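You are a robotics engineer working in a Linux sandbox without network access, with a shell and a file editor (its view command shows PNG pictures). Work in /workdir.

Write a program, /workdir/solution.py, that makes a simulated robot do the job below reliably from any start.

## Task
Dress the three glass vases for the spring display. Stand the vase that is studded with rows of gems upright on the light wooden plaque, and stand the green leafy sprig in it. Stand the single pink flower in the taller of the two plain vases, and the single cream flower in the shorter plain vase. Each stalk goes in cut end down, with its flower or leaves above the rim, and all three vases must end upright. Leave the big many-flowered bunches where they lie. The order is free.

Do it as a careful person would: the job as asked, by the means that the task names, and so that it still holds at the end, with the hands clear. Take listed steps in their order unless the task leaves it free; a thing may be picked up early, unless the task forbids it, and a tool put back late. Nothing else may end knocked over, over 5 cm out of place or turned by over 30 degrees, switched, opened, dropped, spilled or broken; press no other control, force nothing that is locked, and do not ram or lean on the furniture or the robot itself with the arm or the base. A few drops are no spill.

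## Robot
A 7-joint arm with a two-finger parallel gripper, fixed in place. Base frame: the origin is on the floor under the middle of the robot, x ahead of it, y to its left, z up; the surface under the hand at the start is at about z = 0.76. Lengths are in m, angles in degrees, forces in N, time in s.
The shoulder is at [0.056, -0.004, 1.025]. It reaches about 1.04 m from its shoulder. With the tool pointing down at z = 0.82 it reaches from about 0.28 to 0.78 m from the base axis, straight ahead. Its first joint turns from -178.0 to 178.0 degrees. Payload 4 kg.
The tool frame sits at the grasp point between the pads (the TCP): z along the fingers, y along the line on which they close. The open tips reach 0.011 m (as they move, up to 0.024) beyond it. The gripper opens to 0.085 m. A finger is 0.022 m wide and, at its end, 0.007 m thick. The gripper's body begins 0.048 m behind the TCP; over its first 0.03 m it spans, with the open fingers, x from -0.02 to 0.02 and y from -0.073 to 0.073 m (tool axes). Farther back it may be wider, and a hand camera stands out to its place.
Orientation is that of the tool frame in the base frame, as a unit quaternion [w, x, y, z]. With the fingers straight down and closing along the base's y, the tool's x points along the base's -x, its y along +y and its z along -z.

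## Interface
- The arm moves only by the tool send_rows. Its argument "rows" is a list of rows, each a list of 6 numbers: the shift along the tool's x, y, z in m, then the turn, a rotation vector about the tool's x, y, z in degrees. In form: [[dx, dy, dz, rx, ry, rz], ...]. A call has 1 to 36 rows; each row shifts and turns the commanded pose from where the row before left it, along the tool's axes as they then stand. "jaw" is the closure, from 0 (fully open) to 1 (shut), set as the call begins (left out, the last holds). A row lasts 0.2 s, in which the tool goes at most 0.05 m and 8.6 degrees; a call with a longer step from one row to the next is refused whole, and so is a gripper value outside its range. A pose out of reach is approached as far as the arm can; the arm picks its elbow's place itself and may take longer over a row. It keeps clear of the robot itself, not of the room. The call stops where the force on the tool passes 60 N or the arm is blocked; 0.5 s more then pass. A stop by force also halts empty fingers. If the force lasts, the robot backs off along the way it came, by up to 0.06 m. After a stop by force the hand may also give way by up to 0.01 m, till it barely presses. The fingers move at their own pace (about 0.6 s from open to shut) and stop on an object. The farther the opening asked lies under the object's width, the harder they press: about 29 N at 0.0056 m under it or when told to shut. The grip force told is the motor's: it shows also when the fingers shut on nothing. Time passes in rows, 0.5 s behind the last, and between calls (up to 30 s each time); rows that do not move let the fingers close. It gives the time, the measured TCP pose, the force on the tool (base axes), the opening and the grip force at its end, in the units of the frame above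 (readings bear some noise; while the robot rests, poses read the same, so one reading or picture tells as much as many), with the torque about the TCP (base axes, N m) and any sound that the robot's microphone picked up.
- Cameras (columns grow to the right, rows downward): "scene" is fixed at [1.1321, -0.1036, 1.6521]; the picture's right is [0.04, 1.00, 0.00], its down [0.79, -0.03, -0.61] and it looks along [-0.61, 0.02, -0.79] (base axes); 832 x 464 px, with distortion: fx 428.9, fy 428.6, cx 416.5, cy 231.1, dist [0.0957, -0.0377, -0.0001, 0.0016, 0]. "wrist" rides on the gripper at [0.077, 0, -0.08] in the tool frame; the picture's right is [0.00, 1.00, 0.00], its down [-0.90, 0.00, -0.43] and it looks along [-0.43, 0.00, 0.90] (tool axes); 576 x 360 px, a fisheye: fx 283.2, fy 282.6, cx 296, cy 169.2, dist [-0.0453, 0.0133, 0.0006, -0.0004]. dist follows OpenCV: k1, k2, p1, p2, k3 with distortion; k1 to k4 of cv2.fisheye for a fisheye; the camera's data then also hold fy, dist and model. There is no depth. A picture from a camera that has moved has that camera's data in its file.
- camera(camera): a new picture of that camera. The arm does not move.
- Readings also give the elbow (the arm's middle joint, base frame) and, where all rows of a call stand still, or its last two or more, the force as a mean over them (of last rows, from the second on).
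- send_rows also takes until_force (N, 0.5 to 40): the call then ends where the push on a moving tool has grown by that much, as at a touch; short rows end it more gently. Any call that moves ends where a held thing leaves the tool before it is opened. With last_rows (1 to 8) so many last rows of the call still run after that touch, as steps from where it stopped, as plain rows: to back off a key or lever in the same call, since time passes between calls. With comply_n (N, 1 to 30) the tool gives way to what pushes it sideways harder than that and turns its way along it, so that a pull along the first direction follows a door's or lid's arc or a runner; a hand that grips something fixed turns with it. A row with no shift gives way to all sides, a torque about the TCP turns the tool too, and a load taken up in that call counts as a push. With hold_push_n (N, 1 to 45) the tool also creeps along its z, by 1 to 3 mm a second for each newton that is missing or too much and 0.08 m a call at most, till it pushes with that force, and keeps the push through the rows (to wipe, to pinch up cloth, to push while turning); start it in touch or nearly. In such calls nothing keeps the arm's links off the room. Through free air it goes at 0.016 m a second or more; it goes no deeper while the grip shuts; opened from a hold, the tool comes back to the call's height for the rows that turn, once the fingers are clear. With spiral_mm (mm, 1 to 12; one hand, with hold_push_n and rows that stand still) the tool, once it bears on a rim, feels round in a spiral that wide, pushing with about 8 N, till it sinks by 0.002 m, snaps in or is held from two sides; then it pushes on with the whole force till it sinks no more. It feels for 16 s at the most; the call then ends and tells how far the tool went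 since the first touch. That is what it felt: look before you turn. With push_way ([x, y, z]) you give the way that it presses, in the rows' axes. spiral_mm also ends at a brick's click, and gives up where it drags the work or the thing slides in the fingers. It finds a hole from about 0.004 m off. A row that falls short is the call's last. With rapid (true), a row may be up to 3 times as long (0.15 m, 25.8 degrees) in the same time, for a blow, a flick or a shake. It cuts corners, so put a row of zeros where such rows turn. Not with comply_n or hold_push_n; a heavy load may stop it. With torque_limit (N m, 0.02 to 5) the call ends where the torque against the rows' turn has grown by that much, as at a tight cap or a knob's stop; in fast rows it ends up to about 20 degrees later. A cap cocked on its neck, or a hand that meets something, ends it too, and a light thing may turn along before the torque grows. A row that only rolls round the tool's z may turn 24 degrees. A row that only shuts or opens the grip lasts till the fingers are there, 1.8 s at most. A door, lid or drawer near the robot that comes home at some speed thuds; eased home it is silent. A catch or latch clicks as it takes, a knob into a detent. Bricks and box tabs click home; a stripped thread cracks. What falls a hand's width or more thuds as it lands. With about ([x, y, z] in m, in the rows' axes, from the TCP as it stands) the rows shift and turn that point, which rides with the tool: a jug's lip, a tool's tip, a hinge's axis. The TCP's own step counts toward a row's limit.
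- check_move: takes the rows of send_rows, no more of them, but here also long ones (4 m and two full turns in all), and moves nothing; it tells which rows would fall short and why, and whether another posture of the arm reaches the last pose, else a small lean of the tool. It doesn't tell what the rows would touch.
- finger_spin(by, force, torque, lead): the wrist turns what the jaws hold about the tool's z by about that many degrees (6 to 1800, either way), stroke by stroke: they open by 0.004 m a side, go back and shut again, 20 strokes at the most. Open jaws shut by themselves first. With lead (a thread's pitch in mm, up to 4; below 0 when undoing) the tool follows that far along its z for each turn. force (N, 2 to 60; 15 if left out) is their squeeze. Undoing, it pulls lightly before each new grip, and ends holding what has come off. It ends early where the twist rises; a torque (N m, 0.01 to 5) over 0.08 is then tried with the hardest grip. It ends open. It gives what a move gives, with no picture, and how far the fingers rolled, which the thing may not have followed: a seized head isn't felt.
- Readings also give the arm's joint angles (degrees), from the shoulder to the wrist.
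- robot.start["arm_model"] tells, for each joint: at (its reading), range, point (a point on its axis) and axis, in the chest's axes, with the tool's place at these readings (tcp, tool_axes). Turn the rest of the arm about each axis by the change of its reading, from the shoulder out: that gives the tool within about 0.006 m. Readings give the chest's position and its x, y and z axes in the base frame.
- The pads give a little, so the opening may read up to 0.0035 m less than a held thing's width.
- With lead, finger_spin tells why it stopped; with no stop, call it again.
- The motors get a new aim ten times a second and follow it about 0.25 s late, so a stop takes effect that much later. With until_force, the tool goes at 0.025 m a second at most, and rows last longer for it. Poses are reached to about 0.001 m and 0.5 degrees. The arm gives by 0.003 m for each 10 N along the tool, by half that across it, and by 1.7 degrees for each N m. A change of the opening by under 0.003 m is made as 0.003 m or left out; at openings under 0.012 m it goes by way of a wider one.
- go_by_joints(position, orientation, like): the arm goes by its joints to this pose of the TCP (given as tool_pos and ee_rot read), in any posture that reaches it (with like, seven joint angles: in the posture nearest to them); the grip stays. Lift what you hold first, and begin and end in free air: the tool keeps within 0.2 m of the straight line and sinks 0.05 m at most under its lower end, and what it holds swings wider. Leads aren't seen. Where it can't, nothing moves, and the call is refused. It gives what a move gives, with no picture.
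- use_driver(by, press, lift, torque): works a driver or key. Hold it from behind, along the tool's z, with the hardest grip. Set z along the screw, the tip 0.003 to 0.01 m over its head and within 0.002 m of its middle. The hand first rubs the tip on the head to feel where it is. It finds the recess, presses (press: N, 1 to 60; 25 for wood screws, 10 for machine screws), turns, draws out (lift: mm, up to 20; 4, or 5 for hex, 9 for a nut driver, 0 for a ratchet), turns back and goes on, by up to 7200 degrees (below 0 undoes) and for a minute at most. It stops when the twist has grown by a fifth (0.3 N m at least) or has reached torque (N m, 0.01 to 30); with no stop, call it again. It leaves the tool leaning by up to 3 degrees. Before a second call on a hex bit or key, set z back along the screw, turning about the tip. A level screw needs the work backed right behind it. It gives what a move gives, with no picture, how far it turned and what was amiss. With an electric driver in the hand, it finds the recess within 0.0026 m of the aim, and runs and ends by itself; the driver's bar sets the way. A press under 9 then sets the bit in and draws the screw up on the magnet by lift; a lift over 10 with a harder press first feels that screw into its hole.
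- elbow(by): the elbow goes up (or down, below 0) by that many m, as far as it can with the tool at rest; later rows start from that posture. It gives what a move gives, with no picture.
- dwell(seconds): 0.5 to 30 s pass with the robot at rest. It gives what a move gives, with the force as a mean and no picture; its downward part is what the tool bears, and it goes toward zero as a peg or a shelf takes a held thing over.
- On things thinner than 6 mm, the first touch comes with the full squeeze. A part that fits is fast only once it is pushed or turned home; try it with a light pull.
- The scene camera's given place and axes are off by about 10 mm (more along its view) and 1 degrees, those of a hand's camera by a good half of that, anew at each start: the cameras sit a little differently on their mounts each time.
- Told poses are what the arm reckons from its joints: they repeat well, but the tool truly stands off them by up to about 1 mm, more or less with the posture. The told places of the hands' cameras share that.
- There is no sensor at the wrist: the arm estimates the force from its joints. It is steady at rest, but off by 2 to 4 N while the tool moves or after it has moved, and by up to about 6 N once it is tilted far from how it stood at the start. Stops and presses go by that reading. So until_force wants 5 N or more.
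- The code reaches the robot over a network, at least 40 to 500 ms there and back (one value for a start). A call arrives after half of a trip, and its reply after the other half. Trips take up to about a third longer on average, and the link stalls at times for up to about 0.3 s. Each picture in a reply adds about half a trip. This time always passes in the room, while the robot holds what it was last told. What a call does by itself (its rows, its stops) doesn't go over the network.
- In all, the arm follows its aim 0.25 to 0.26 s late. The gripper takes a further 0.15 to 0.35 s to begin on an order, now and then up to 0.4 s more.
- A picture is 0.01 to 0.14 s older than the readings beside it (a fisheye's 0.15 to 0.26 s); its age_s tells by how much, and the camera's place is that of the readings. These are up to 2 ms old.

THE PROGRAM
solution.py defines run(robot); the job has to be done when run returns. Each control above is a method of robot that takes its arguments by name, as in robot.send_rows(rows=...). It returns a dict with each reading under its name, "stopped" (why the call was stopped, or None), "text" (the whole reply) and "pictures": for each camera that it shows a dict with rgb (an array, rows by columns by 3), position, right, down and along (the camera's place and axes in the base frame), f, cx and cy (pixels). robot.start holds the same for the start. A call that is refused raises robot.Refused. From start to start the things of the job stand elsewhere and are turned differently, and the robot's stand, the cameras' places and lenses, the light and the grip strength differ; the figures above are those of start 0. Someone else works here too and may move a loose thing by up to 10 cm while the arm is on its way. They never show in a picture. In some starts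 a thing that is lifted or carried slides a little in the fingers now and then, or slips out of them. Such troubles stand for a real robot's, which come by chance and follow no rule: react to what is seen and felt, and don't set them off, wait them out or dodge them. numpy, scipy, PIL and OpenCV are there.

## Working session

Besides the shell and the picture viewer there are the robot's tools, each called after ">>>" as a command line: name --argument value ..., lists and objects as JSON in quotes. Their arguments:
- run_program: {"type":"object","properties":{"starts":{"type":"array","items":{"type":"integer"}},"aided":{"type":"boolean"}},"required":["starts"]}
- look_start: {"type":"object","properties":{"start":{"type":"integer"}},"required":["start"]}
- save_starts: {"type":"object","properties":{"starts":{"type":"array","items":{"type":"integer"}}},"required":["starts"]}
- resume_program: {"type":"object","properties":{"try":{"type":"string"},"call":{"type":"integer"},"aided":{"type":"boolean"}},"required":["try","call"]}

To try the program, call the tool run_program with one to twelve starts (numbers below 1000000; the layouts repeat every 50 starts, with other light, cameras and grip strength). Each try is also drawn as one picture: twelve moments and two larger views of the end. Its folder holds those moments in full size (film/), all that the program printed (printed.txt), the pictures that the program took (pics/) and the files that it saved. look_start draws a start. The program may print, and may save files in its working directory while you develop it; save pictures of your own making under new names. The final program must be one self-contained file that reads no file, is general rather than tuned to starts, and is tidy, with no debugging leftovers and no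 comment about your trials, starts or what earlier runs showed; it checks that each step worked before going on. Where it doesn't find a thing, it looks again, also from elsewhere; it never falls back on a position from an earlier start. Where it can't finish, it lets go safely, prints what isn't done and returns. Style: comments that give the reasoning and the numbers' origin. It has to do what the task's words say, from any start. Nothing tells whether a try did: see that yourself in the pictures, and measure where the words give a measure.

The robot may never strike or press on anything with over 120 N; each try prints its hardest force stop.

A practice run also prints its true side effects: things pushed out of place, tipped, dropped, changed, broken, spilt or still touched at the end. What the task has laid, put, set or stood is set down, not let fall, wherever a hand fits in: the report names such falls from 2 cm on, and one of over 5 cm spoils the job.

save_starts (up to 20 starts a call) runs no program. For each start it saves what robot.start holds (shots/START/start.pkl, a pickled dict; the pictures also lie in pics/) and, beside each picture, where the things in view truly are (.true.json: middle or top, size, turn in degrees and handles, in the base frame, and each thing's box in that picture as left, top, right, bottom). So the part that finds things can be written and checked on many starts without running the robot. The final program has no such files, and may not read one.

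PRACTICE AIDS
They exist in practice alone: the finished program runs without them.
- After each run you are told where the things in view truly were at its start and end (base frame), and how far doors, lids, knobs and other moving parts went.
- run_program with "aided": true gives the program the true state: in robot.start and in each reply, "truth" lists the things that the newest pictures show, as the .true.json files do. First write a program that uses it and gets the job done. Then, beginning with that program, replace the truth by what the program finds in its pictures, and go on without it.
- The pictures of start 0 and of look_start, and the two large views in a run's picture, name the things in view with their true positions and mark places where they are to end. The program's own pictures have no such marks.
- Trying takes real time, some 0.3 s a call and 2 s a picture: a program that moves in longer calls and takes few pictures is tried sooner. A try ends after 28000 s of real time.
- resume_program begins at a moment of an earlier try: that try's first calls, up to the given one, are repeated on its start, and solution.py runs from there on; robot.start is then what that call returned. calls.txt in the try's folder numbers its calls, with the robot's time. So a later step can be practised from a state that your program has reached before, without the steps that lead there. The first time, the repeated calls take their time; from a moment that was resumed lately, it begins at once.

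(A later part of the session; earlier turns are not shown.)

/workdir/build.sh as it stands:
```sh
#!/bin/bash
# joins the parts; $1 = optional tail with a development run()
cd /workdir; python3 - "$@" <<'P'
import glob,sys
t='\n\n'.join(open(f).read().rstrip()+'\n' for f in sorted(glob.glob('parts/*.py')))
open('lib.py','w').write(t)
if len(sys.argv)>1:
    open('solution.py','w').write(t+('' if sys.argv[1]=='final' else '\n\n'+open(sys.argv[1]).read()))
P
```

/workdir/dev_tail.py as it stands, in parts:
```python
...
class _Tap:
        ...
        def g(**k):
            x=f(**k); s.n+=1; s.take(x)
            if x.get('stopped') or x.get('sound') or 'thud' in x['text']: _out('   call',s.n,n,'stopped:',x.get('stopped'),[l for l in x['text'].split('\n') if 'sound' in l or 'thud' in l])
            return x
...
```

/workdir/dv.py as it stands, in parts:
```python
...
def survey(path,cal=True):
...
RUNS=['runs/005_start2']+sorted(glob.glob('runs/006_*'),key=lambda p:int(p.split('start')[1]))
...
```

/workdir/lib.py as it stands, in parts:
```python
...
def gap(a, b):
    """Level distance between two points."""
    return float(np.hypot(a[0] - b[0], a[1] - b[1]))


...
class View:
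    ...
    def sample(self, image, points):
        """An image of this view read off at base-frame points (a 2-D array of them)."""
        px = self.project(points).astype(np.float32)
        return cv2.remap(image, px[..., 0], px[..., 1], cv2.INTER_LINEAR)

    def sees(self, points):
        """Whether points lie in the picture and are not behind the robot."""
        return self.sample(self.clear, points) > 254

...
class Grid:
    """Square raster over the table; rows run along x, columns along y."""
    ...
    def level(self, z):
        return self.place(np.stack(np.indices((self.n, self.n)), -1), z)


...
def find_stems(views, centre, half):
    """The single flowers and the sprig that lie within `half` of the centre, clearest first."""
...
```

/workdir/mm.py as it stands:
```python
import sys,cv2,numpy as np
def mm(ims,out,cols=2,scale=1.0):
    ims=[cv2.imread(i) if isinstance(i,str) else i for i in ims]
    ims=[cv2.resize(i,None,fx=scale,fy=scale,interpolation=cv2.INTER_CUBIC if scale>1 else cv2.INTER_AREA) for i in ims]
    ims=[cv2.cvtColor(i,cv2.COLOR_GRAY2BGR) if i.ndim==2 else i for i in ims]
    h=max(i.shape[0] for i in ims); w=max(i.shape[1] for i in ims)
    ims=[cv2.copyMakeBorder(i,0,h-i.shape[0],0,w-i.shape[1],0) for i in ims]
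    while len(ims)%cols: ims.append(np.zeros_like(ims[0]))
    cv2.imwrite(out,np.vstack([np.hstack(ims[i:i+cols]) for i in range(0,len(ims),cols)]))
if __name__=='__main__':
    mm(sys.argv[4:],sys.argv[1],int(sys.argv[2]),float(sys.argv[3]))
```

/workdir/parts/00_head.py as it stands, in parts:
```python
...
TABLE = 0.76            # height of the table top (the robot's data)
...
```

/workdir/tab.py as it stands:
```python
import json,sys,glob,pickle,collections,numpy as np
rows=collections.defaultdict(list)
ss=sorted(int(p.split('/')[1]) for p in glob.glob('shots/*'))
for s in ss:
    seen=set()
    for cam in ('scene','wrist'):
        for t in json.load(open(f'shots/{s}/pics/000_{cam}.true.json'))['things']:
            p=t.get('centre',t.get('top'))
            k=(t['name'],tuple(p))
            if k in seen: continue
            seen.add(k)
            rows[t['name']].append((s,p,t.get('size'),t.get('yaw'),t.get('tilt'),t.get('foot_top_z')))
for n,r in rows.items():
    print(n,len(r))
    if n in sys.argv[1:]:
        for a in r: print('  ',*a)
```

View /workdir/v/a.png

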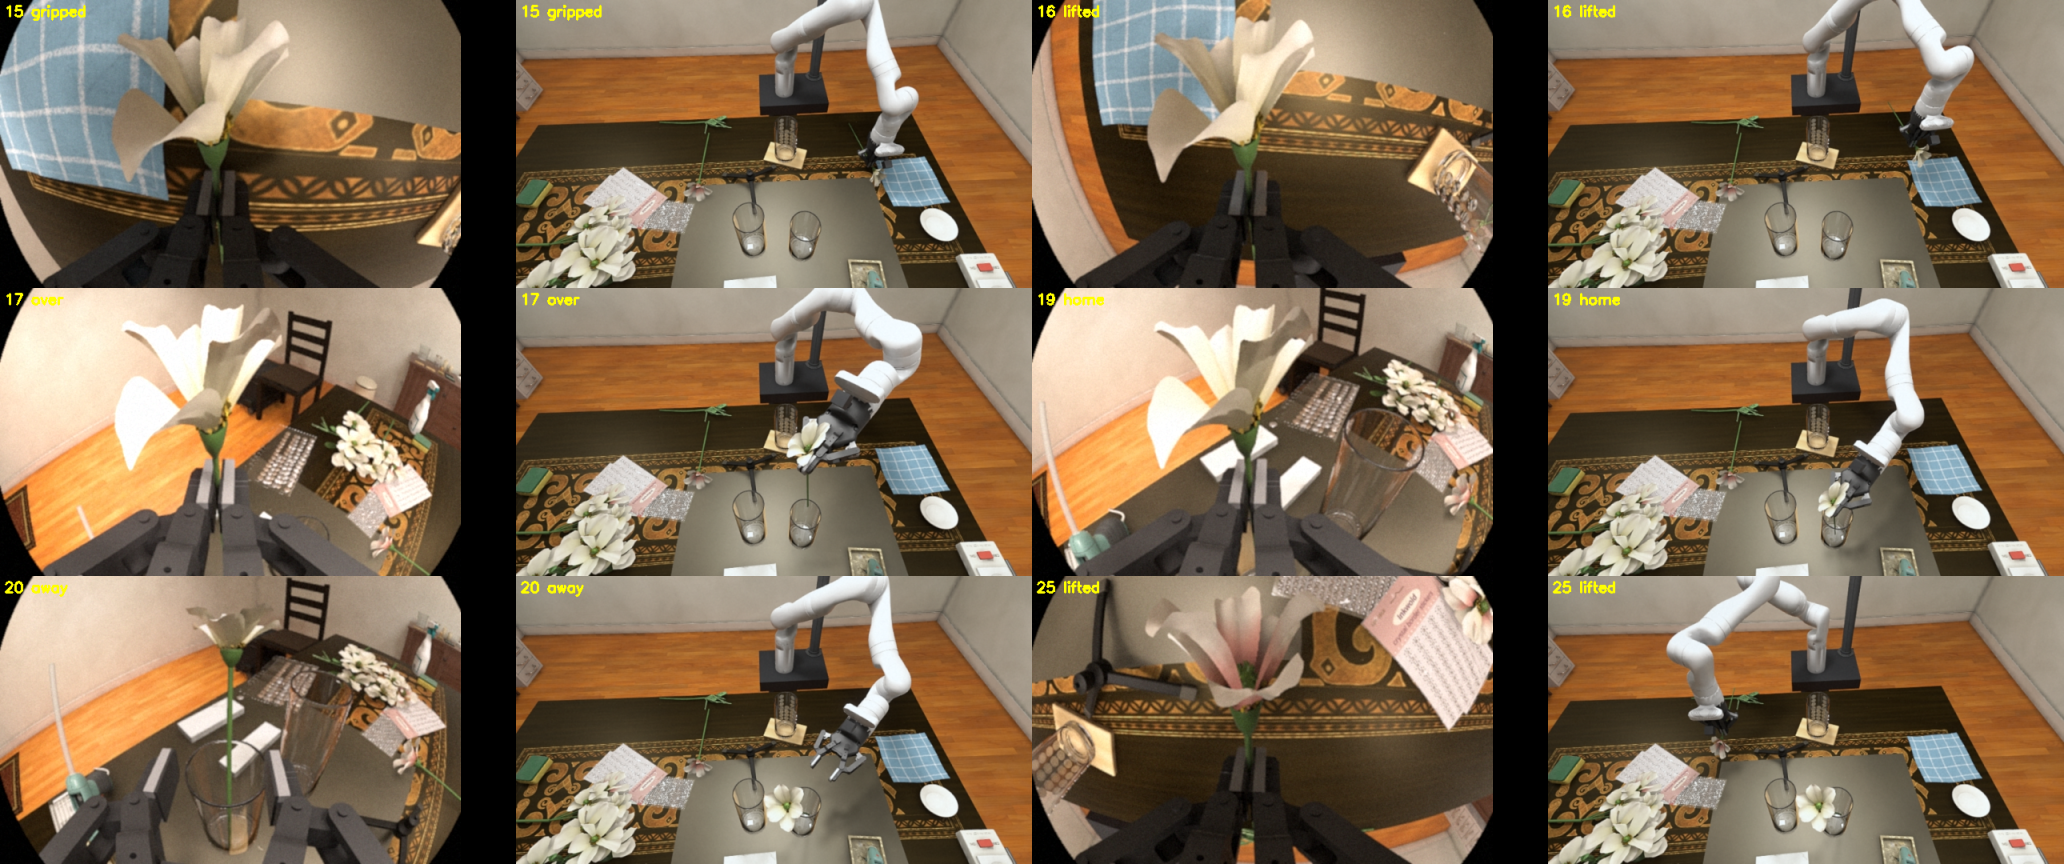

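```bash
cd /workdir && ./build.sh && cat > t9.py <<'E'
from dv import *
import sys
for path in RUNS:
    views,truth,centre=survey(path)
    t0=time.time()
    st=find_stems(views,centre,0.65)
    print(path[5:],'%.1fs'%(time.time()-t0))
    for s in st:
        mid=s.stalk[len(s.stalk)*2//3]
        d={k:gap(mid,truth[k].get('centre',truth[k].get('top'))) for k in('pink','cream','green sprig') if k in truth}
        k=min(d,key=d.get)
        print('   ',s.kind,'true',k,round(d[k],3),'len',round(s.length,3),'sc',round(s.score,2),'r',round(np.hypot(*s.stalk[-1][:2]),2),{k:round(float(v),2) for k,v in s.info.items()})
E
python3 t9.py
```

```text
005_start2 3.9s
    sprig true green sprig 0.029 len 0.214 sc 0.16 r 0.54 {'thick': 1.0, 'petals': 0.1, 'leaves': 0.67, 'pink': 0.0, 'bunch': 0.12}
    cream true cream 0.025 len 0.282 sc 0.14 r 0.7 {'thick': 0.06, 'petals': 0.8, 'leaves': 0.0, 'pink': -0.05, 'bunch': 0.42}
    pink true pink 0.024 len 0.276 sc 0.13 r 0.78 {'thick': 0.21, 'petals': 0.85, 'leaves': 0.0, 'pink': 0.06, 'bunch': 0.56}
006_start0 3.5s
    sprig true green sprig 0.033 len 0.21 sc 0.15 r 0.47 {'thick': 0.99, 'petals': 0.14, 'leaves': 0.66, 'pink': 0.0, 'bunch': 0.16}
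    cream true cream 0.02 len 0.276 sc 0.14 r 0.67 {'thick': 0.35, 'petals': 0.84, 'leaves': 0.0, 'pink': -0.06, 'bunch': 0.4}
    pink true pink 0.023 len 0.276 sc 0.13 r 0.71 {'thick': 0.18, 'petals': 0.93, 'leaves': 0.0, 'pink': 0.04, 'bunch': 0.8}
006_start3 3.5s
    sprig true green sprig 0.032 len 0.208 sc 0.16 r 0.76 {'thick': 1.0, 'petals': 0.03, 'leaves': 0.71, 'pink': 0.0, 'bunch': 0.1}
    pink true pink 0.025 len 0.276 sc 0.15 r 0.72 {'thick': 0.21, 'petals': 0.92, 'leaves': 0.0, 'pink': 0.02, 'bunch': 0.72}
    cream true cream 0.025 len 0.278 sc 0.13 r 0.67 {'thick': 0.18, 'petals': 0.66, 'leaves': 0.0, 'pink': -0.04, 'bunch': 0.29}
006_start4 3.5s
    sprig true green sprig 0.031 len 0.212 sc 0.14 r 0.5 {'thick': 1.0, 'petals': 0.07, 'leaves': 0.68, 'pink': 0.0, 'bunch': 0.15}
    cream true cream 0.028 len 0.284 sc 0.12 r 0.72 {'thick': 0.05, 'petals': 0.52, 'leaves': 0.0, 'pink': -0.02, 'bunch': 0.27}
    pink true pink 0.023 len 0.276 sc 0.12 r 0.76 {'thick': 0.24, 'petals': 0.94, 'leaves': 0.0, 'pink': 0.02, 'bunch': 0.66}
006_start8 3.6s
    sprig true green sprig 0.032 len 0.214 sc 0.16 r 0.78 {'thick': 1.0, 'petals': 0.03, 'leaves': 0.75, 'pink': 0.0, 'bunch': 0.16}
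    cream true cream 0.024 len 0.276 sc 0.17 r 0.68 {'thick': 0.38, 'petals': 0.88, 'leaves': 0.0, 'pink': -0.08, 'bunch': 0.42}
    pink true pink 0.025 len 0.274 sc 0.15 r 0.81 {'thick': 0.22, 'petals': 0.95, 'leaves': 0.0, 'pink': 0.02, 'bunch': 0.76}
006_start10 3.2s
    sprig true green sprig 0.03 len 0.214 sc 0.18 r 0.61 {'thick': 1.0, 'petals': 0.01, 'leaves': 0.74, 'pink': 0.0, 'bunch': 0.02}
    cream true cream 0.023 len 0.278 sc 0.17 r 0.73 {'thick': 0.5, 'petals': 0.76, 'leaves': 0.0, 'pink': -0.06, 'bunch': 0.25}
    pink true pink 0.023 len 0.276 sc 0.15 r 0.85 {'thick': 0.33, 'petals': 0.77, 'leaves': 0.0, 'pink': 0.05, 'bunch': 0.47}
006_start11 3.4s
    sprig true green sprig 0.033 len 0.21 sc 0.14 r 0.73 {'thick': 0.98, 'petals': 0.06, 'leaves': 0.69, 'pink': 0.0, 'bunch': 0.11}
    cream true cream 0.021 len 0.276 sc 0.15 r 0.63 {'thick': 0.26, 'petals': 0.82, 'leaves': 0.0, 'pink': -0.08, 'bunch': 0.47}
    pink true pink 0.024 len 0.274 sc 0.15 r 0.77 {'thick': 0.24, 'petals': 0.93, 'leaves': 0.0, 'pink': 0.04, 'bunch': 0.73}
006_start14 3.2s
    sprig true green sprig 0.033 len 0.212 sc 0.17 r 0.51 {'thick': 1.0, 'petals': 0.04, 'leaves': 0.68, 'pink': 0.0, 'bunch': 0.07}
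    pink true pink 0.024 len 0.276 sc 0.15 r 0.74 {'thick': 0.23, 'petals': 0.93, 'leaves': 0.0, 'pink': 0.04, 'bunch': 0.72}
    cream true cream 0.025 len 0.28 sc 0.14 r 0.65 {'thick': 0.25, 'petals': 0.67, 'leaves': 0.0, 'pink': -0.03, 'bunch': 0.3}
006_start21 3.2s
    cream true cream 0.024 len 0.278 sc 0.17 r 0.73 {'thick': 0.54, 'petals': 0.81, 'leaves': 0.0, 'pink': -0.07, 'bunch': 0.45}
    sprig true green sprig 0.026 len 0.18 sc 0.14 r 0.79 {'thick': 1.0, 'petals': 0.01, 'leaves': 0.76, 'pink': 0.0, 'bunch': 0.15}
    pink true pink 0.025 len 0.274 sc 0.14 r 0.85 {'thick': 0.32, 'petals': 0.95, 'leaves': 0.0, 'pink': 0.03, 'bunch': 0.75}
006_start24 3.4s
    sprig true green sprig 0.031 len 0.208 sc 0.14 r 0.39 {'thick': 0.99, 'petals': 0.02, 'leaves': 0.7, 'pink': 0.0, 'bunch': 0.03}
    cream true cream 0.026 len 0.28 sc 0.15 r 0.72 {'thick': 0.21, 'petals': 0.55, 'leaves': 0.0, 'pink': -0.01, 'bunch': 0.22}
    pink true pink 0.025 len 0.274 sc 0.14 r 0.67 {'thick': 0.25, 'petals': 0.8, 'leaves': 0.0, 'pink': 0.06, 'bunch': 0.57}
    cream true pink 0.533 len 0.264 sc 0.09 r 0.99 {'thick': 0.16, 'petals': 0.9, 'leaves': 0.0, 'pink': -0.07, 'bunch': 0.83}
006_start30 3.1s
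    sprig true green sprig 0.033 len 0.212 sc 0.16 r 0.55 {'thick': 0.99, 'petals': 0.03, 'leaves': 0.69, 'pink': 0.0, 'bunch': 0.12}
    cream true cream 0.024 len 0.278 sc 0.17 r 0.63 {'thick': 0.29, 'petals': 0.8, 'leaves': 0.0, 'pink': -0.07, 'bunch': 0.37}
    pink true pink 0.024 len 0.276 sc 0.16 r 0.77 {'thick': 0.21, 'petals': 0.9, 'leaves': 0.0, 'pink': 0.03, 'bunch': 0.7}
006_start33 3.4s
    sprig true green sprig 0.033 len 0.21 sc 0.16 r 0.33 {'thick': 0.98, 'petals': 0.02, 'leaves': 0.71, 'pink': 0.0, 'bunch': 0.03}
    cream true cream 0.021 len 0.274 sc 0.15 r 0.78 {'thick': 0.39, 'petals': 0.74, 'leaves': 0.0, 'pink': -0.06, 'bunch': 0.29}
    pink true pink 0.022 len 0.274 sc 0.14 r 0.64 {'thick': 0.37, 'petals': 0.95, 'leaves': 0.0, 'pink': 0.04, 'bunch': 0.71}
```

```bash
cd /workdir && python3 tab.py "green sprig" "magnolia stem" | grep -A4 -E "sprig|magnolia"; cat runs/007_start0/printed.txt; cat > t8.py <<'E'
from dv import *
views,truth,centre=survey('runs/006_start10')
ims=[]
for path in ['runs/006_start10','runs/006_start21','runs/006_start3']:
    views,truth,centre=survey(path)
    c=np.array(truth['green sprig']['centre']); g=Grid(c,0.25,0.001)
    L=g.level(TABLE+0.015)
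    best=sorted(views,key=lambda v:np.linalg.norm(v.place-c)-10*v.sees(L).mean())[0]
    ims.append(best.sample(best.rgb,L)[:,:,::-1])
mm(ims,'v/a.png',3)
E
python3 t8.py
```

```text
magnolia stem 80
   0 [0.483, 0.293, 0.781] [0.099, 0.095, 0.33] 88.0 83 [0.692, 0.87]
   0 [0.505, -0.353, 0.787] [0.096, 0.096, 0.331] -163.0 83 [0.717, 0.858]
   1 [0.483, 0.193, 0.781] [0.099, 0.095, 0.33] 88.0 83 [0.692, 0.87]
   1 [0.505, -0.453, 0.787] [0.096, 0.096, 0.331] -163.0 83 [0.717, 0.858]
--
green sprig 40
   0 [0.3, -0.42, 0.781] [0.338, 0.099, 0.045] -90.0 0 [0.759, 0.804]
   1 [0.3, -0.52, 0.781] [0.338, 0.099, 0.045] -90.0 0 [0.759, 0.804]
   2 [0.58, -0.085, 0.781] [0.338, 0.099, 0.045] -45.0 0 [0.759, 0.804]
   3 [0.386, -0.603, 0.781] [0.338, 0.099, 0.045] 80.0 0 [0.759, 0.804]
CRASH ne 1004, in stand_stem
    (over, R), (home, _), (away, _) = arm.travel(choices, self.posts())
                                      ~~~~~~~~~~^^^^^^^^^^^^^^^^^^^^^^^
  File "solution.py", line 776, in travel
    raise Setback("found no clear way there")
<run_path>.Setback: found no clear way there
```

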